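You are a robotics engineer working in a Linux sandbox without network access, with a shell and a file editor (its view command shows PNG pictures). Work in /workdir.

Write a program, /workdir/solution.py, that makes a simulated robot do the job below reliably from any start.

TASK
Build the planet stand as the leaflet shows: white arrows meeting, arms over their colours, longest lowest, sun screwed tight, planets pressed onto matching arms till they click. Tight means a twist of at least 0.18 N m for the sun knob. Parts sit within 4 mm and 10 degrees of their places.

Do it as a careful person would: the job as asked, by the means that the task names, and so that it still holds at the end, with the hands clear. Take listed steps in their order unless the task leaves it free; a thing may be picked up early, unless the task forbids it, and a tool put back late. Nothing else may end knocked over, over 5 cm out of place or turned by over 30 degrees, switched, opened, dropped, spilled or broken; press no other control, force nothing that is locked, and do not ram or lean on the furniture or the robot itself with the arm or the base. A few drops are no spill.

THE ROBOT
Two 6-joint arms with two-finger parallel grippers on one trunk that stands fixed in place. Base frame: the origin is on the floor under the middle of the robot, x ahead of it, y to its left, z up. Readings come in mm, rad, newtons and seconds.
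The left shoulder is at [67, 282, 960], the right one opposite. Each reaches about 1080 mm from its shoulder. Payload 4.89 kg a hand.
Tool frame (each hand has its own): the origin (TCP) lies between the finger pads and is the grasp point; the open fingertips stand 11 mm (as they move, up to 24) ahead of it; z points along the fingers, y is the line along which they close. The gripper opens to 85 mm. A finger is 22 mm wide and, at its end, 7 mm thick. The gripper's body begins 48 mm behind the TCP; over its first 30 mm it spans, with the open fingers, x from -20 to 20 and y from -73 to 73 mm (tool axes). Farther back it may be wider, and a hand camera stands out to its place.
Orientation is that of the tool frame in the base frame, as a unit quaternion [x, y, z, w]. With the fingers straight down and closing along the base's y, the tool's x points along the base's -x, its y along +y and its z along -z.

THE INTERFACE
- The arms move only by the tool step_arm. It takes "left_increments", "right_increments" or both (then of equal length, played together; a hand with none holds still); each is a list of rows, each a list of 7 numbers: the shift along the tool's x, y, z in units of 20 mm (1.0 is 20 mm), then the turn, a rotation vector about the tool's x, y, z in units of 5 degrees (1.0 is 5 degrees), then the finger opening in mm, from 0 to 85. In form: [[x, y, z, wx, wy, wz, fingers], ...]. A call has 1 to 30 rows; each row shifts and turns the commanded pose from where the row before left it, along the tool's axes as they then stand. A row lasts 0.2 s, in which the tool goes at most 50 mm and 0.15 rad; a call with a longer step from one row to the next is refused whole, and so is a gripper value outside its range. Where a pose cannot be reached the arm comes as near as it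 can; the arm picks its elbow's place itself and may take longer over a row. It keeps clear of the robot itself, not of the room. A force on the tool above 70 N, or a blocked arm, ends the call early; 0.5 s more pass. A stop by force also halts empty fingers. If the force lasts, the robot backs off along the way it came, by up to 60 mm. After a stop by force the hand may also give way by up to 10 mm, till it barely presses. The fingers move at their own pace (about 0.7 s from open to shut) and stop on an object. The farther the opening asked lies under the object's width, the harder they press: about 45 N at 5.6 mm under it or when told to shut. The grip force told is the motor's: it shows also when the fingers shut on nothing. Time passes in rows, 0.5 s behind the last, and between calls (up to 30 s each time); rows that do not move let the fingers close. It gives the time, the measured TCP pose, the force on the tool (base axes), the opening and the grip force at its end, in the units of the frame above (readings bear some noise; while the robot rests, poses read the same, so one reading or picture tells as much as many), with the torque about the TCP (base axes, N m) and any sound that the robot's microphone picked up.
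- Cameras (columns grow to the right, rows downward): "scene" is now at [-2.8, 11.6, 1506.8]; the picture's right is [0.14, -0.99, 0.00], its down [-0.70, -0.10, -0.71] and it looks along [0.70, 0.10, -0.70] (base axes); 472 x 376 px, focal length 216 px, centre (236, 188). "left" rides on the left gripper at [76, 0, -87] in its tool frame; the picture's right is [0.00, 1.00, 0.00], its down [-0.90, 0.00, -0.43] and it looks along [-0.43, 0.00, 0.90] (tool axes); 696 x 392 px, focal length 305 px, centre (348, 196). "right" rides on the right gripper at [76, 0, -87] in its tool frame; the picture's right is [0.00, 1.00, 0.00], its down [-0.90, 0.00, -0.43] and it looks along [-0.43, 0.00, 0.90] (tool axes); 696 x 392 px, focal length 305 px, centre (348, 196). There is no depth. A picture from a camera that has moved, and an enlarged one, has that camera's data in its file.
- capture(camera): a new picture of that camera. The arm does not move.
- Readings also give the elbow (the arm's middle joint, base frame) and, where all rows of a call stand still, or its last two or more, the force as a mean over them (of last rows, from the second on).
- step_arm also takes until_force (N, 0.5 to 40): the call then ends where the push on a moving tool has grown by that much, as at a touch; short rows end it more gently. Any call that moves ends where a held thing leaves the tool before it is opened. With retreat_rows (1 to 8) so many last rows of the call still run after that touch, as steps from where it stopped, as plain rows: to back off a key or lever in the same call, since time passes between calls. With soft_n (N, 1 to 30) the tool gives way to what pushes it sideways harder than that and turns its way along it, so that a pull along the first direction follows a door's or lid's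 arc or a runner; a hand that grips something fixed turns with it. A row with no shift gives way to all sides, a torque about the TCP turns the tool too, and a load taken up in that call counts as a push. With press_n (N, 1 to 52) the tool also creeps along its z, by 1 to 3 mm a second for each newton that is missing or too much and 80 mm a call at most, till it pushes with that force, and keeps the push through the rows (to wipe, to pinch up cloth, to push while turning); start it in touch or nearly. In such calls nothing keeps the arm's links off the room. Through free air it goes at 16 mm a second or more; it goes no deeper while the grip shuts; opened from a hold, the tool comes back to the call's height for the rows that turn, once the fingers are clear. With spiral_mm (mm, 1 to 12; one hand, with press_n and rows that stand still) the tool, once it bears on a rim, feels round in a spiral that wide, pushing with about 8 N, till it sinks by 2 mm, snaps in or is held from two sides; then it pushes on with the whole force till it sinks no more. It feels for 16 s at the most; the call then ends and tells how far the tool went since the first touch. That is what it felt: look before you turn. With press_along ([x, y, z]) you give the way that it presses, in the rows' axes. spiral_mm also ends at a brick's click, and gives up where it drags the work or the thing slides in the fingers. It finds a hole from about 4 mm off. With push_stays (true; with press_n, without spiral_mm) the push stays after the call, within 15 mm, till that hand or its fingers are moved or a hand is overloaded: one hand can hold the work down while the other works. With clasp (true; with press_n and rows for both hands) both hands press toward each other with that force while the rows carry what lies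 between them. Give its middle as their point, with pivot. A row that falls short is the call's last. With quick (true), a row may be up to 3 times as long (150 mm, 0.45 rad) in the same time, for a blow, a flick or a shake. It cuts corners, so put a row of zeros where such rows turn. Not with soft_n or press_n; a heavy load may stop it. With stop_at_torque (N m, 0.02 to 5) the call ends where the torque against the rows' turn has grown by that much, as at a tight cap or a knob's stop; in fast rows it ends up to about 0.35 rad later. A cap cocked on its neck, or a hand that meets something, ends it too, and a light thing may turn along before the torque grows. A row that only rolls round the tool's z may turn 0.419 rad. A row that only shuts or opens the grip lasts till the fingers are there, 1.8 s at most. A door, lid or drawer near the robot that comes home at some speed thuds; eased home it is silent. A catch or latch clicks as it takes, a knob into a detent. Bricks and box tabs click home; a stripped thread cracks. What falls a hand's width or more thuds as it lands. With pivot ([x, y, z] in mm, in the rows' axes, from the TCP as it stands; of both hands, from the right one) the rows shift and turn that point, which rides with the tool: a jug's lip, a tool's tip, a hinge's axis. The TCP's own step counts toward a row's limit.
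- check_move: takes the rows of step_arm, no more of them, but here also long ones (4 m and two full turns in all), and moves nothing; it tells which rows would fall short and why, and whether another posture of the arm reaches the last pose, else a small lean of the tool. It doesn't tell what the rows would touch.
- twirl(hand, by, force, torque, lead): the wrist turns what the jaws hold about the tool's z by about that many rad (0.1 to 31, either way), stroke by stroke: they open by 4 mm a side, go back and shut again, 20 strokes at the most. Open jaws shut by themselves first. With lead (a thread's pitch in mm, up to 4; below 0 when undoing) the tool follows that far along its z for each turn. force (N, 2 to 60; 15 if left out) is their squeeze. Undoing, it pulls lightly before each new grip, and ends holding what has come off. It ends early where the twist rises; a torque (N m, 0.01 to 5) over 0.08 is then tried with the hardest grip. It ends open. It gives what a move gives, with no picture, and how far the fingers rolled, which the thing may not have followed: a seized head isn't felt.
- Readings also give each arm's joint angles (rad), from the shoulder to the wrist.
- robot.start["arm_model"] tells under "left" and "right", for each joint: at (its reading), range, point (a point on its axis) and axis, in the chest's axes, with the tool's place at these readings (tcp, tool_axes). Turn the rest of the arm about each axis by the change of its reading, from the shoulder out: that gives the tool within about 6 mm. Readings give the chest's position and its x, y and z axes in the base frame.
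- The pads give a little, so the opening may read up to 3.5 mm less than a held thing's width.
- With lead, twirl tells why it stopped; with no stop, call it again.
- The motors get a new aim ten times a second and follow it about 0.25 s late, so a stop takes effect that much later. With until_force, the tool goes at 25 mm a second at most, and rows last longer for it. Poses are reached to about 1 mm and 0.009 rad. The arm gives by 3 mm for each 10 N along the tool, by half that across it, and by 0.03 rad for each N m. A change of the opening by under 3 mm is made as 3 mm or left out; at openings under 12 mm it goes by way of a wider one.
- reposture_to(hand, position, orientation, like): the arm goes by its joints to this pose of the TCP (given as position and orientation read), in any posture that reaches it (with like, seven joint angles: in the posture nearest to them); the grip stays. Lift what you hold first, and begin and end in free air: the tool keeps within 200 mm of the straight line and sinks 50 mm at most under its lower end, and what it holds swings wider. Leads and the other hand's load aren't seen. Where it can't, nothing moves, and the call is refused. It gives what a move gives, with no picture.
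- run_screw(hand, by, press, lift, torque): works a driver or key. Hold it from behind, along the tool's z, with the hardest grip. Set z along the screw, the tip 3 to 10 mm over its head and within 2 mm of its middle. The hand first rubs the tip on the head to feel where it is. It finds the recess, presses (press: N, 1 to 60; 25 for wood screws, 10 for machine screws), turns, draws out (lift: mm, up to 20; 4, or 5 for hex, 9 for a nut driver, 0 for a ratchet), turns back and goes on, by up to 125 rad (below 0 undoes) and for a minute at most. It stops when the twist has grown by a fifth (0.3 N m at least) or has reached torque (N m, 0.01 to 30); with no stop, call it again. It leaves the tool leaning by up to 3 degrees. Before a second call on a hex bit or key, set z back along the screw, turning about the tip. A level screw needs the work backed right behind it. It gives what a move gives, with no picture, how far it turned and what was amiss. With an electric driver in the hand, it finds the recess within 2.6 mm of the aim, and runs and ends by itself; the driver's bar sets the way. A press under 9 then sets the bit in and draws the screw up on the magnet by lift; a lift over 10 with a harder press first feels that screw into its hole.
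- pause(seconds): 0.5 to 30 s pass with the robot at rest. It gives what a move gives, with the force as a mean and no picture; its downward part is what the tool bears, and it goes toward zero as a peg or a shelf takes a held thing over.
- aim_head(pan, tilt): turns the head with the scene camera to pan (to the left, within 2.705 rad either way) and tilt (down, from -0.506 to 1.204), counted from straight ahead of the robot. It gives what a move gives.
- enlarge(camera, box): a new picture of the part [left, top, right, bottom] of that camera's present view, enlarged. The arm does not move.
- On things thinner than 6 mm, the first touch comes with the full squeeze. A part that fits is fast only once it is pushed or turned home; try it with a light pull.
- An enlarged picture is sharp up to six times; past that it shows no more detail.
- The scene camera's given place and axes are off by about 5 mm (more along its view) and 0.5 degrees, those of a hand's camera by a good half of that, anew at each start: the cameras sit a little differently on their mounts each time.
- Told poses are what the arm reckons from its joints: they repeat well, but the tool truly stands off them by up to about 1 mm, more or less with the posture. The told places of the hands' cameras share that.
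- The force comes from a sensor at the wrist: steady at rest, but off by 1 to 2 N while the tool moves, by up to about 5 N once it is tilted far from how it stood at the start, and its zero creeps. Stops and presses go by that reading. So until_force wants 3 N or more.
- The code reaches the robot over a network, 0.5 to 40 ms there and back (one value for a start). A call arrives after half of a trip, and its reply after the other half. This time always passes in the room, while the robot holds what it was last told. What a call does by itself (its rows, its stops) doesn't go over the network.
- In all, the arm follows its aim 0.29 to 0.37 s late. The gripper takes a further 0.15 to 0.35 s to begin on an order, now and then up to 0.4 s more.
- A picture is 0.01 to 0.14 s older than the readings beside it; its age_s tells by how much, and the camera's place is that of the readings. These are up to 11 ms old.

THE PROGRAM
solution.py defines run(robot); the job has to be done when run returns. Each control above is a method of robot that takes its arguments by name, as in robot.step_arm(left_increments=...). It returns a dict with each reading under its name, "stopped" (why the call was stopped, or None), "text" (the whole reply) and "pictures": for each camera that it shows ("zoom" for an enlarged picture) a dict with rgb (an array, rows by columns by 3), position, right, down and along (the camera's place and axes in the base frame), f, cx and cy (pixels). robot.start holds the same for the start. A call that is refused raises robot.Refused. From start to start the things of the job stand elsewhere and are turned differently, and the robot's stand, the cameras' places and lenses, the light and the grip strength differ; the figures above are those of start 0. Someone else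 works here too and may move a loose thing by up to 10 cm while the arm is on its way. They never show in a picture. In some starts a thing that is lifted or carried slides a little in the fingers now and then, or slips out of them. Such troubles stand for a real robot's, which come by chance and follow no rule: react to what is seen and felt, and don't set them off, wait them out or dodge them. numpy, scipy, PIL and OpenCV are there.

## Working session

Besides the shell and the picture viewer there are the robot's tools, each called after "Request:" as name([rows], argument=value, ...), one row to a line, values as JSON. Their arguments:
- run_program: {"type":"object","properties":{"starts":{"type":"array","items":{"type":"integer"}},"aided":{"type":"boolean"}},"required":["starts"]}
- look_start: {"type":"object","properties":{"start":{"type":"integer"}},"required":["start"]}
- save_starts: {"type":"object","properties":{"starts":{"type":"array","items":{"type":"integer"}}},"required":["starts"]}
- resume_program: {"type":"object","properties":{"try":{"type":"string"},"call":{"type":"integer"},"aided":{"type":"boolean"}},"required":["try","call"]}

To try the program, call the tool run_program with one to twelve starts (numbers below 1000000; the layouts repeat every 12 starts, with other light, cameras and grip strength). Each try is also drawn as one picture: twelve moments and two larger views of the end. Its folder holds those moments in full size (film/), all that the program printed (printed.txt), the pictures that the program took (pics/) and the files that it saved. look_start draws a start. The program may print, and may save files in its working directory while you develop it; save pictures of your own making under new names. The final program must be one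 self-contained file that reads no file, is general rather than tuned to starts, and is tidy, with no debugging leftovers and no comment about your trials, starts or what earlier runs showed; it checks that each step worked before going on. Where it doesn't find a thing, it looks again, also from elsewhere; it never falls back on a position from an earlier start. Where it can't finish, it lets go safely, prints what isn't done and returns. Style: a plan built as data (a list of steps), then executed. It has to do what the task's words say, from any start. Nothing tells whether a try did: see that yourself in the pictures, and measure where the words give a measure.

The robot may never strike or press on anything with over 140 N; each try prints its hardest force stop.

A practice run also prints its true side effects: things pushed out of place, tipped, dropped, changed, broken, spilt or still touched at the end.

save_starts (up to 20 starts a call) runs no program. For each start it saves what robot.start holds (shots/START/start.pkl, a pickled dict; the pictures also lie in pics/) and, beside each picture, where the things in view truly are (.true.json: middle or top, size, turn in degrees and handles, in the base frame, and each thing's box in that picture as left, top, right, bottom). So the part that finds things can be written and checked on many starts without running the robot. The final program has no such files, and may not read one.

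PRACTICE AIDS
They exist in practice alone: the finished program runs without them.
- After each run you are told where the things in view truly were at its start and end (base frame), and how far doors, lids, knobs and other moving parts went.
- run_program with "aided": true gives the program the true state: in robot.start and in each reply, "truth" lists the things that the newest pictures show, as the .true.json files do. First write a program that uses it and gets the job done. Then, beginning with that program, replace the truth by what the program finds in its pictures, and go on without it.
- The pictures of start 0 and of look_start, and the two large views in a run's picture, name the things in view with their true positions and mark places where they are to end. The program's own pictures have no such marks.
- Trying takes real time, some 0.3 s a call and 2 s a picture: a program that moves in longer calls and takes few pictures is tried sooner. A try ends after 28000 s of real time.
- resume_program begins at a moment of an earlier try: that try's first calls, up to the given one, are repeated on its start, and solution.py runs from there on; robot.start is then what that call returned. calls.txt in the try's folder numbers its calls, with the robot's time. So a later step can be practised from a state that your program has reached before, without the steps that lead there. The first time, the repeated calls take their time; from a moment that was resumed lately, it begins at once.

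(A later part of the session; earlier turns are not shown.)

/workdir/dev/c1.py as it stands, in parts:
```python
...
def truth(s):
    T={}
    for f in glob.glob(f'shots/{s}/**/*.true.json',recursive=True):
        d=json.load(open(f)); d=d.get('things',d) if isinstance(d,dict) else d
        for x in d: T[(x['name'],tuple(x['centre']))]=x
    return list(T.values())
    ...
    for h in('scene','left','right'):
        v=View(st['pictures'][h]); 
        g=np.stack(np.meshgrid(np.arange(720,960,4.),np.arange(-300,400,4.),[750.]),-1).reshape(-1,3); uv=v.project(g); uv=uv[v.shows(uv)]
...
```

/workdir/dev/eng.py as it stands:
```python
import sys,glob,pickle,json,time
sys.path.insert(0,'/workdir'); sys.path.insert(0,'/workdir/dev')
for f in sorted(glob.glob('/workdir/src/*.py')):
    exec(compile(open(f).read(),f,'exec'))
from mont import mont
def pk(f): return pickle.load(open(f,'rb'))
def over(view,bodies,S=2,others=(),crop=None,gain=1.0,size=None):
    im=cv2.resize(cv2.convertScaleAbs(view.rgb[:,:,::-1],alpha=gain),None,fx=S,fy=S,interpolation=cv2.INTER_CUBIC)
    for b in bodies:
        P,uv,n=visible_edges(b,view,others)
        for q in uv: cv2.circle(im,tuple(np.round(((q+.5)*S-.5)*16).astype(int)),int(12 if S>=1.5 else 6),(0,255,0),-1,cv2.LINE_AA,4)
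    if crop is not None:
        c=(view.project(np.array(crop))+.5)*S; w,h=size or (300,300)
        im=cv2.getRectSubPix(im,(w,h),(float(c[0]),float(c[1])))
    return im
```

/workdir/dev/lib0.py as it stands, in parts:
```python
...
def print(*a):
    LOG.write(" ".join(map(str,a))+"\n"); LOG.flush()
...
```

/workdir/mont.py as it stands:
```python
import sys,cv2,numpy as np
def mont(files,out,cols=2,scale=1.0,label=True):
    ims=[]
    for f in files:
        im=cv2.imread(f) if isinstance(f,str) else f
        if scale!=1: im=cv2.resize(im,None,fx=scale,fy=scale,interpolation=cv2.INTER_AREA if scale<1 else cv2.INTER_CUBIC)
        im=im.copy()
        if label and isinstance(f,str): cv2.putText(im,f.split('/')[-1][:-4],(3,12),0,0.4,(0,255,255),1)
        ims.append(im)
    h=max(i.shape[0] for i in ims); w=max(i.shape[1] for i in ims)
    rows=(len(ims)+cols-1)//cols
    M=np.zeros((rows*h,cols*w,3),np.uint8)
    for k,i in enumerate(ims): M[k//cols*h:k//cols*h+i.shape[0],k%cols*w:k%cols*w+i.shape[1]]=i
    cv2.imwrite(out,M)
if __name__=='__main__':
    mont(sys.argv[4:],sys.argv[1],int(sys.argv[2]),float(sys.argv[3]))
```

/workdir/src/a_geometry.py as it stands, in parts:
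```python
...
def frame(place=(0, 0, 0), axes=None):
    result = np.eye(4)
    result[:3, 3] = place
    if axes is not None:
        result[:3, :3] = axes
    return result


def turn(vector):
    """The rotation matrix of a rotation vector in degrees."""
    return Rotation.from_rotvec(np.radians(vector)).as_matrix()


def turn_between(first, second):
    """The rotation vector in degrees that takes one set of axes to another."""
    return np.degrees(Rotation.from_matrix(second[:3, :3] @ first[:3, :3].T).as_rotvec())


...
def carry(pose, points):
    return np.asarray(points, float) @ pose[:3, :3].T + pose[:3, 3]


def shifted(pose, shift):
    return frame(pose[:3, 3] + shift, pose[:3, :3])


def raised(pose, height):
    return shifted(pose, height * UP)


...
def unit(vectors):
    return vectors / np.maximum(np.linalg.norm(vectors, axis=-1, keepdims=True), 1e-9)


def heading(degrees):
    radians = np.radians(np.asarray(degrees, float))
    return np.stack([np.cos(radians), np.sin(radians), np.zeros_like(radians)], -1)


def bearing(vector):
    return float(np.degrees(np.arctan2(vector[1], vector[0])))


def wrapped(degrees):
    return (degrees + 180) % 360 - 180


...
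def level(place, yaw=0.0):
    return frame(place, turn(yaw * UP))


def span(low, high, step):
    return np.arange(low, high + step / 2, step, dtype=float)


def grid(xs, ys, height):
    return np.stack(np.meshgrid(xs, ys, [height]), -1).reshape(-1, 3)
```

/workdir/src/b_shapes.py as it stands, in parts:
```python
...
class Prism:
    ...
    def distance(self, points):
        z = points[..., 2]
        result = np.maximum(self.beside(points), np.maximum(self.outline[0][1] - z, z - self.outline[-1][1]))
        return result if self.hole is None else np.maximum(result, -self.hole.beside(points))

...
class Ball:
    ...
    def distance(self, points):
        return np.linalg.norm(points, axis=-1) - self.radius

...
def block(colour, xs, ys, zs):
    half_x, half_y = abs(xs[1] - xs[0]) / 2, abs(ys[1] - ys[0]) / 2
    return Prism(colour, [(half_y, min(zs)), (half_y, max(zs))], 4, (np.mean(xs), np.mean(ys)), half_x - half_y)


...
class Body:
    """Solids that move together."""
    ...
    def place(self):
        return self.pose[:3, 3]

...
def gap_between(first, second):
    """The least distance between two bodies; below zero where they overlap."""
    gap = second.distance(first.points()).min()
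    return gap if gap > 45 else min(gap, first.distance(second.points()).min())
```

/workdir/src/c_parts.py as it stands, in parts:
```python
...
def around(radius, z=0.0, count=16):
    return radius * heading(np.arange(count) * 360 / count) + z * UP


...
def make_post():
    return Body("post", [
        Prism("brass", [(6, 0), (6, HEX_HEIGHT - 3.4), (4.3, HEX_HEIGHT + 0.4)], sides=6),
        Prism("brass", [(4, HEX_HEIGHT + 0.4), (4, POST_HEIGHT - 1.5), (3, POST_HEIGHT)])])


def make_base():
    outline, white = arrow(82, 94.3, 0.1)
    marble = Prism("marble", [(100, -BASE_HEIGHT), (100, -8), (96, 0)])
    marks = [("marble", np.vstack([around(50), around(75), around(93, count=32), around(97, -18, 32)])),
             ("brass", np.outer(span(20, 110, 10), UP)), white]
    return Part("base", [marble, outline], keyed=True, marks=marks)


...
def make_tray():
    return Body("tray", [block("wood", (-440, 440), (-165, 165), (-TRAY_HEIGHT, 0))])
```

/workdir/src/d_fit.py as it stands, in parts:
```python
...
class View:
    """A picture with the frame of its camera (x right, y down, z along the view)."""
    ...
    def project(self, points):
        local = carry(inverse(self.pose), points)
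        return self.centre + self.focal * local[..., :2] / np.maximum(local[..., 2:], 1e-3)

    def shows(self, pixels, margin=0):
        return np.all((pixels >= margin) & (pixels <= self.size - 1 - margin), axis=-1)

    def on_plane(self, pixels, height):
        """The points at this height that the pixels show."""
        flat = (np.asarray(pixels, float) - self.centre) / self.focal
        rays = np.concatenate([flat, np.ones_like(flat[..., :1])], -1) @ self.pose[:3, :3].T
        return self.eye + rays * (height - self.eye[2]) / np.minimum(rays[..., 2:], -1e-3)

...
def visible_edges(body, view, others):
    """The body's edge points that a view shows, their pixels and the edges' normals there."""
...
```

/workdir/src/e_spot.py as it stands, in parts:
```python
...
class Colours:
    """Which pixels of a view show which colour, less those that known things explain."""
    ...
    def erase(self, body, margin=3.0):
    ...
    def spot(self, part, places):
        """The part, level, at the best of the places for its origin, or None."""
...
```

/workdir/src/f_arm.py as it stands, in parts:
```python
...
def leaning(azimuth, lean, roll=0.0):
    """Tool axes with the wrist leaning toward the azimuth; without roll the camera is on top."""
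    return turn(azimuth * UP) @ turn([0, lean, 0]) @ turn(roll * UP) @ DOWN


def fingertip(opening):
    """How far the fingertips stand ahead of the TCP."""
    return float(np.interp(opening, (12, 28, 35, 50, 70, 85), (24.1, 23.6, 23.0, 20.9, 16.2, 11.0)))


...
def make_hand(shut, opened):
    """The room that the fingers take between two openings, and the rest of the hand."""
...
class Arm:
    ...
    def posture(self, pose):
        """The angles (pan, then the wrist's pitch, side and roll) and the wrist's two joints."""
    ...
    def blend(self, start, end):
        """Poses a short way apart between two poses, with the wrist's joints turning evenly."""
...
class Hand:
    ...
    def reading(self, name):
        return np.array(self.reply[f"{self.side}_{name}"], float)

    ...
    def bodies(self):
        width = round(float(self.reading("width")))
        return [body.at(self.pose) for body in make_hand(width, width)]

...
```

View /workdir/v/a.png

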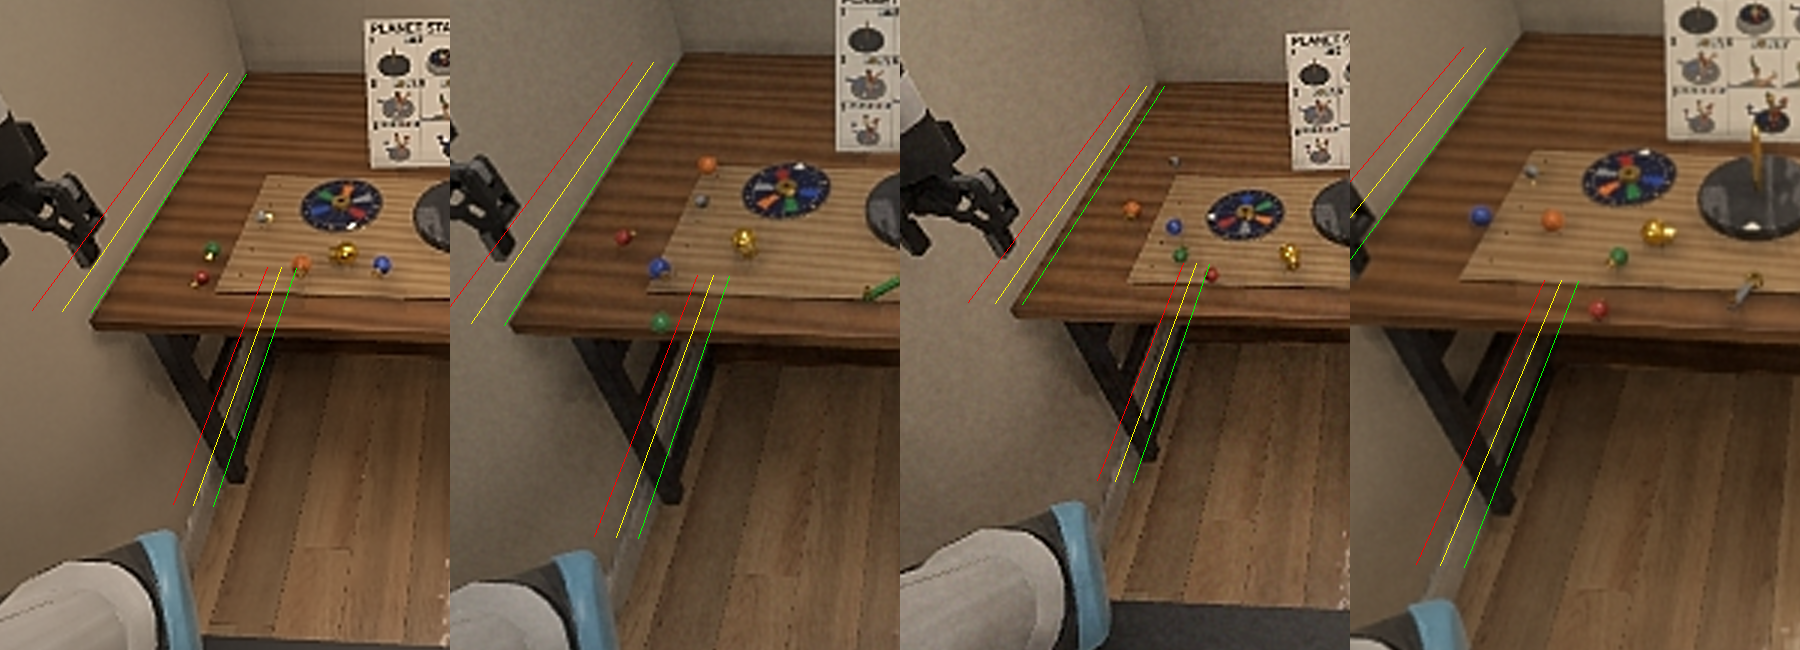

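```bash
cd /workdir && cat > src/g_bench.py <<'E'
# --------------------------------------------------------------------------
# What stands on the table
# --------------------------------------------------------------------------

USUAL_TABLE_HEIGHT = 750.0


def survey_picture(robot, correction):
    """The middle of the scene camera's view, put together from enlarged pictures."""
    size = SCENE_PICTURE // 4
    corners = [[SCENE_PICTURE // 2 + size * (column, row) - (3 * size[0] // 2, size[1]) for column in range(3)]
               for row in range(2)]
    tiles = [[robot.enlarge(camera="scene", box=[int(edge) for edge in (*corner, *(corner + size))])["pictures"]["zoom"]
              for corner in row] for row in corners]
    return View({**tiles[0][0], "rgb": np.vstack([np.hstack([tile["rgb"] for tile in row]) for row in tiles])},
                correction)


class Bench:
    """The fixed things, the parts already in place (built) and those still lying about (loose)."""

    def __init__(self):
        self.base = self.tray = self.table = None
        self.room, self.built, self.loose = [], [], []

    @property
    def post(self):
        return POST.at(self.base.pose)

    @property
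    def floor(self):
        """The height of the tray's top."""
        return self.tray.place[2]

    def supports(self):
        return [self.table, self.tray, self.base]

    def obstacles(self, without=None):
        return [body for body in (*self.supports(), self.post, *self.room, *self.built, *self.loose)
                if body is not without]

    def update(self, old, new):
        self.loose = [part for part in self.loose if part is not old] + ([new] if new is not None else [])

    def find_base(self, view):
        colours = Colours(view)
        places = grid(span(550, 1200, 4), span(-500, 500, 4), USUAL_TABLE_HEIGHT + BASE_HEIGHT)
        base = colours.spot(make_base(), places[view.shows(view.project(places))])
        return None if base is None else fit_stand(base, [view], (12, 12, 12, 0, 0, 4))[0]

    def find_fixtures(self, view):
        """Places the tray, the table, the leaflet and any wall beside the table, given the base."""
        middle = carry(self.base.pose, (0, 40, -BASE_HEIGHT))
        self.tray = make_tray().at(frame(middle, self.base.pose[:3, :3]))
        self.tray = fit(self.tray, [view], (8, 8, 0, 0, 0, 1.5), [self.base])[0]
        top = self.floor - TRAY_HEIGHT
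        self.table = Body("table", [block("wood", (middle[0] - 290, 1600), (-900, 900), (top - 200, top))])
        colours = Colours(view, [self.base, self.post])
        self.room = self.find_leaflet(colours, top)
        for side in (-1, 1):
            ys = middle[1] + side * span(450, 800, 5)
            lines = grid(span(750, 1100, 25), ys, top).reshape(len(ys), -1, 3)
            bare = (colours.share("wood", lines) < 0.4) & view.shows(view.project(lines)).all(1)
            if bare.sum() > 12:
                edge = ys[np.convolve(bare, np.ones(5), "valid").argmax()]
                self.room.append(Body("wall", [block("wood", (-200, 1600), (edge, edge + side * 1800), (0, 2000))],
                                      skin=np.array([[0, edge, 0.0]])))

    def find_leaflet(self, colours, top):
        paper = cv2.morphologyEx(colours.masks["white"].astype(np.uint8), cv2.MORPH_CLOSE, np.ones((9, 9)))
        outlines = cv2.findContours(paper, cv2.RETR_EXTERNAL, cv2.CHAIN_APPROX_NONE)[0]
        for outline in sorted(outlines, key=cv2.contourArea, reverse=True)[:4]:
            points = colours.view.on_plane(outline[:, 0], top)
            right, left = (points[np.argmax(side * points[:, 1] - 2 * points[:, 0])] for side in (-1, 1))
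            length = np.linalg.norm(left - right)
            if 200 < length < 600 and abs(wrapped(bearing(left - right) - 90)) < 30:
                sheet = block("paper", (-5, length + 5), (-130, 0), (0, 320))
                return [Body("leaflet", [sheet], level(right, bearing(left - right)))]
        return []

    def spot_parts(self, view, parts, hands):
        """Those of the parts that the view shows lying about, roughly placed."""
        known = [self.base, self.post, *self.room, *self.built, *(body for hand in hands for body in hand.bodies())]
        colours, found = Colours(view, known), []
        places = grid(self.tray.place[0] + span(-300, 360, 2.5), self.tray.place[1] + span(-640, 640, 2.5), self.floor)
        places = places[view.shows(view.project(places))]
        for part in sorted(parts, key=lambda part: (not part.keyed, -part.width)):
            part = colours.spot(part, places + (lying_height(part) - 3) * UP)
            if part is not None:
                colours.erase(part)
                found.append(part)
        return found


POST = make_post()


def lying_height(part):
    return part.width / 2 if part.knob else part.depth


def fit_stand(base, views, spread, others=()):
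    """Fits the base together with its post."""
    stand, share = fit(Body("stand", base.solids + POST.solids, base.pose), views, spread, others)
    return base.at(stand.pose), share


def fit_lying(part, views, others):
    """Fits a roughly placed part, trying each way that it may lie."""
    if part.keyed:
        guesses, spread = [part], (3, 3, 4, 3, 3, 2)
    else:
        tilt, count = (82, 12) if part.knob else (33, 6)
        turns = [np.zeros(3), *(tilt * around(1, count=count))]
        guesses = [part.at(frame(part.place, turn(vector))) for vector in turns]
        spread = (2.5, 2.5, 2.5, 12, 12, 0)
    fits = [fit(guess, views, spread, others) for guess in guesses]
    return max(fits, key=lambda found: (found[1] - 0.4) * len(visible_edges(found[0], views[0], others)[0]))


E
cat > src/h_plan.py <<'E'
# --------------------------------------------------------------------------
# Choosing grasps, viewpoints and routes
# --------------------------------------------------------------------------

PLAY = 10.0


@dataclass(eq=False)
class Grasp:
    """The tool's pose in a part's frame.  Grasps of one style differ only by a turn about its axis."""
    pose: np.ndarray
    style: tuple
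    cost: float


def ring_grasps(part):
    """The pads' lowest corners take the hub's sides, so that the post passes in front of the hand."""
    for azimuth, lean, roll in product(span(0, 350, 10), (0, 10, 20, 23, 26, 30, 35, 42), (0, 180)):
        axes = leaning(azimuth, lean, roll)
        corner = max(4, 11 - 0.35 * lean) * heading(azimuth) - 4.3 * UP
        to_corner = fingertip(part.width) * axes[:, 2] + 11 * turn(azimuth * UP) @ turn([0, lean, 0])[:, 0]
        yield Grasp(frame(corner - to_corner, axes), (lean, roll), ((lean - 25) / 25) ** 2)


def knob_grasps(part):
    for azimuth, lean, roll, twist in product(span(0, 345, 15), span(10, 150, 10), (0, 180), (0, -15, 15, -30, 30)):
        axes = leaning(azimuth, lean, roll + twist)
        middle = np.array([-8 * axes[2, 0] * axes[2, 2], 0, fingertip(part.width) - 0.28 * part.width])
        yield Grasp(frame(-axes @ middle, axes), (lean, roll + twist), ((lean - 50) / 40) ** 2 + (twist / 40) ** 2)


def grasps_from_above(part):
    grasps = knob_grasps(part) if part.knob else ring_grasps(part)
    upward = part.pose[2, :3]
    return [grasp for grasp in grasps if upward @ grasp.pose[:3, 2] < -0.5 and abs(upward @ grasp.pose[:3, 1]) < 0.3]


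def gaps(hand, pose, obstacles, shut, opened):
    """For each obstacle, its distance from the fingers and from the rest of the hand and arm."""
    fingers, palm = (body.at(pose) for body in make_hand(round(shut), round(opened)))
    links = hand.arm.links(pose)
    rows = []
    for obstacle in obstacles:
        distances = obstacle.distance(np.vstack([links, pose[:3, 3]]))
        near = [gap_between(body, obstacle) if distances[-1] < reach else reach
                for body, reach in ((fingers, 90), (palm, 260))]
        rows.append((near[0], min(near[1], distances[:-1].min() - LINK_RADIUS)))
    return np.array(rows)


def clearance(hand, pose, obstacles, opening):
    """How far the hand, its arm and its load are from everything."""
    least = gaps(hand, pose, obstacles, opening, opening).min()
    if hand.held is None:
        return least
    load = hand.held.at(pose @ hand.held.pose)
    return min(least, *(gap_between(load, obstacle) for obstacle in obstacles))


def awkwardness(hand, pose, part, obstacles):
    """The cost of having the hand on a part in this pose: infinite where it cannot be."""
    strain = hand.arm.strain(pose) + hand.arm.strain(raised(pose, 40)) / 2
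    if strain == np.inf:
        return strain
    rest = Body("rest", part.solids[1:], part.pose) if part.solids[1:] else None
    fingers, palm = gaps(hand, pose, obstacles + ([rest] if rest else []), part.width, part.width + PLAY).T
    if fingers.min() < 0 or palm.min() < 3:
        return np.inf
    return strain + 2 * np.exp(-fingers / 2.5).sum() + 3 * np.exp(-palm / 6).sum()


def placing(hand, grasp, goal, obstacles):
    """The cost and the tool's pose for bringing a part to its goal with this grasp."""
    camera = carry(grasp, CAMERA_MOUNT[:3, 3])
    if goal.knob and unit(camera)[2] > 0.6:
        return np.inf, None
    options = []
    for spin in [0.0] if goal.keyed else span(0, 350, 10):
        pose = goal.pose @ level((0, 0, 0), spin) @ grasp
        options.append((hand.arm.strain(pose) + hand.arm.strain(raised(pose, entry_height(goal))) / 2, pose))
    options = [(strain + awkwardness(hand, pose, goal, obstacles), pose)
               for strain, pose in sorted(options, key=lambda option: option[0]) if strain < np.inf]
    return min(options, key=lambda option: option[0], default=(np.inf, None))


def choose_grasp(hands, part, goal, obstacles, effort=25):
    """The best hand and grasp for picking the part up and, if there is a goal, for placing it there."""
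    options = [(grasp.cost + hand.arm.strain(part.pose @ grasp.pose) + crossing(hand, part), hand, grasp)
               for hand in hands for grasp in grasps_from_above(part)]
    placings, found = {}, []
    for cost, hand, grasp in sorted(options, key=lambda option: option[0]):
        if cost == np.inf or len(found) == effort:
            break
        if goal is not None:
            key = (hand, grasp if part.keyed else grasp.style)
            if key not in placings:
                placings[key] = placing(hand, grasp.pose, goal, obstacles)[0]
            cost += placings[key]
        if cost < np.inf:
            cost += awkwardness(hand, part.pose @ grasp.pose, part, obstacles)
        if cost < np.inf:
            found.append((cost, hand, grasp))
    return min(found, key=lambda option: option[0], default=(np.inf, None, None))


def crossing(hand, part):
    """The cost of reaching over to the other arm's side."""
    over = -np.sign(hand.arm.shoulder[1]) * part.place[1]
    return np.inf if over > 330 else max(over, 0) / 300


def viewpoint(hand, point, obstacles, distance, shunned=()):
    """A free pose from which the hand's camera sees the point obliquely, clear of shunned directions."""
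    options, now = [], hand.arm.posture(hand.pose)[0]
    for far, azimuth, lean, roll in product((1, 1.25, 1.6), span(0, 330, 30), (0, 15, 30, 45), span(0, 315, 45)):
        axes = leaning(azimuth, lean, roll)
        ray = axes @ CAMERA_MOUNT[:3, 2]
        if 0.72 < -ray[2] < 0.95 and all(ray @ other < 0.93 for other in shunned):
            pose = frame(point - far * distance * ray - axes @ CAMERA_MOUNT[:3, 3], axes)
            turning = np.linalg.norm(hand.arm.posture(pose)[0] - now)
            options.append((hand.arm.strain(pose) + 2 * far + ray[2] + lean / 60 + turning / 400, pose, ray))
    for cost, pose, ray in sorted(options, key=lambda option: option[0]):
        line = point - np.outer(span(35, distance, 5), ray)
        if cost < np.inf and min(body.distance(line).min() for body in obstacles) > 15 \
                and clearance(hand, pose, obstacles, WIDE_OPEN) > 25:
            return pose
    return None


def route(hand, target, obstacles, floor):
    """Poses that lead to the target through free air, as low as that allows, or None."""
    ends, opening = (hand.pose, target), max(hand.opening, hand.reading("width"))
    end_gaps = [clearance(hand, pose, obstacles, opening) for pose in ends]
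    home = np.array([600, 0.4 * hand.arm.shoulder[1], 0])

    def free(pose):
        needed = min(15, *(min(0.7 * gap, gap - 1) + 0.15 * np.linalg.norm(pose[:3, 3] - end[:3, 3])
                           + 0.1 * np.linalg.norm(turn_between(pose, end)) for gap, end in zip(end_gaps, ends)))
        return hand.arm.strain(pose, 4) < np.inf and clearance(hand, pose, obstacles, opening) > needed

    for height, back in ((0, 0), (100, 0), (150, 0), (150, 0.25), (210, 0), (210, 0.25), (260, 0.15), (210, 0.6),
                         (300, 0.4), (300, 1)):
        vias = [shifted(end, max(floor + height - end[2, 3], 0) * UP + back * (home - end[:3, 3]) * (1, 1, 0))
                for end in ends]
        corners = [ends[0], *vias, target]
        poses = [pose for start, end in zip(corners, corners[1:]) if not np.allclose(start, end)
                 for pose in hand.arm.blend(start, end)]
        if all(map(free, poses[1::2] + poses[::2])):
            return poses
    return None


E
cat > dev/t3.py <<'E'
# offline planner test from truth
from eng import *
from c1 import truth
class FakeRobot:
    def __init__(s,st): s.start=st
def entry_height(goal): pass
E
python3 - <<'E'
import sys; sys.path.insert(0,'/workdir/dev')
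import os; os.chdir('/workdir')
from c1 import truth
for s in range(12):
    T=truth(s)+truth(s+12) if s<6 else truth(s)
    names={}
    for x in T: names.setdefault(x['name'],[]).append(x)
    print(s,len({(x['name'],tuple(x['centre'])) for x in T}),[(n,v[0]['centre'],v[0]['yaw'],v[0]['tilt']) for n,v in names.items() if 'dial' in n or 'sun' in n or 'stand' in n or 'leaf' in n])
E
```

```text
0 20 [('zodiac dial', [861.0, 295.0, 755.0], -8.0, 0), ('sun knob', [686.0, 335.0, 768.0], 95.0, 78)]
1 16 [('zodiac dial', [890.0, 280.0, 755.0], -65.0, 0)]
2 17 [('zodiac dial', [871.0, 211.0, 755.0], 171.0, 0), ('sun knob', [940.0, 400.0, 766.0], 114.0, 67)]
3 17 [('zodiac dial', [911.0, 283.0, 755.0], 81.0, 0), ('sun knob', [756.0, 318.0, 768.0], -146.0, 78)]
4 16 [('zodiac dial', [890.0, 330.0, 755.0], -65.0, 0)]
5 17 [('zodiac dial', [851.0, 271.0, 755.0], -172.0, 0), ('sun knob', [719.0, 159.0, 768.0], -159.0, 78)]
6 16 [('zodiac dial', [886.0, 298.0, 755.0], 4.0, 0), ('sun knob', [727.0, 483.0, 768.0], 177.0, 78)]
7 16 [('zodiac dial', [890.0, 380.0, 755.0], -65.0, 0), ('sun knob', [695.0, 379.0, 768.0], -136.0, 78)]
8 16 [('zodiac dial', [959.0, 362.0, 755.0], 81.0, 0)]
9 16 [('zodiac dial', [865.0, 216.0, 755.0], -175.0, 0)]
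10 16 [('zodiac dial', [928.0, 218.0, 755.0], -113.0, 0)]
11 15 [('zodiac dial', [876.0, 399.0, 755.0], -8.0, 0), ('sun knob', [639.0, 416.0, 760.0], -139.0, 97)]
```

```bash
cd /workdir && wc -l src/*.py && tail -5 src/h_plan.py && python3 -c "
import sys; sys.path.insert(0,'dev')
from eng import *
print('ok')"; ls shots/*/ | head -12; cat runs/009_start1/calls.txt | head -5
```

```text
  100 src/a_geometry.py
  153 src/b_shapes.py
  104 src/c_parts.py
  145 src/d_fit.py
   68 src/e_spot.py
  191 src/f_arm.py
  120 src/g_bench.py
  152 src/h_plan.py
 1033 total
        if all(map(free, poses[1::2] + poses[::2])):
            return poses
    return None


ok
shots/0/:
pics
start.pkl

shots/1/:
pics
start.pkl

shots/10/:
pics
start.pkl

1 2.2 s step_arm
2 4.5 s step_arm
3 5.5 s aim_head
4 5.5 s capture
5 5.6 s capture
```

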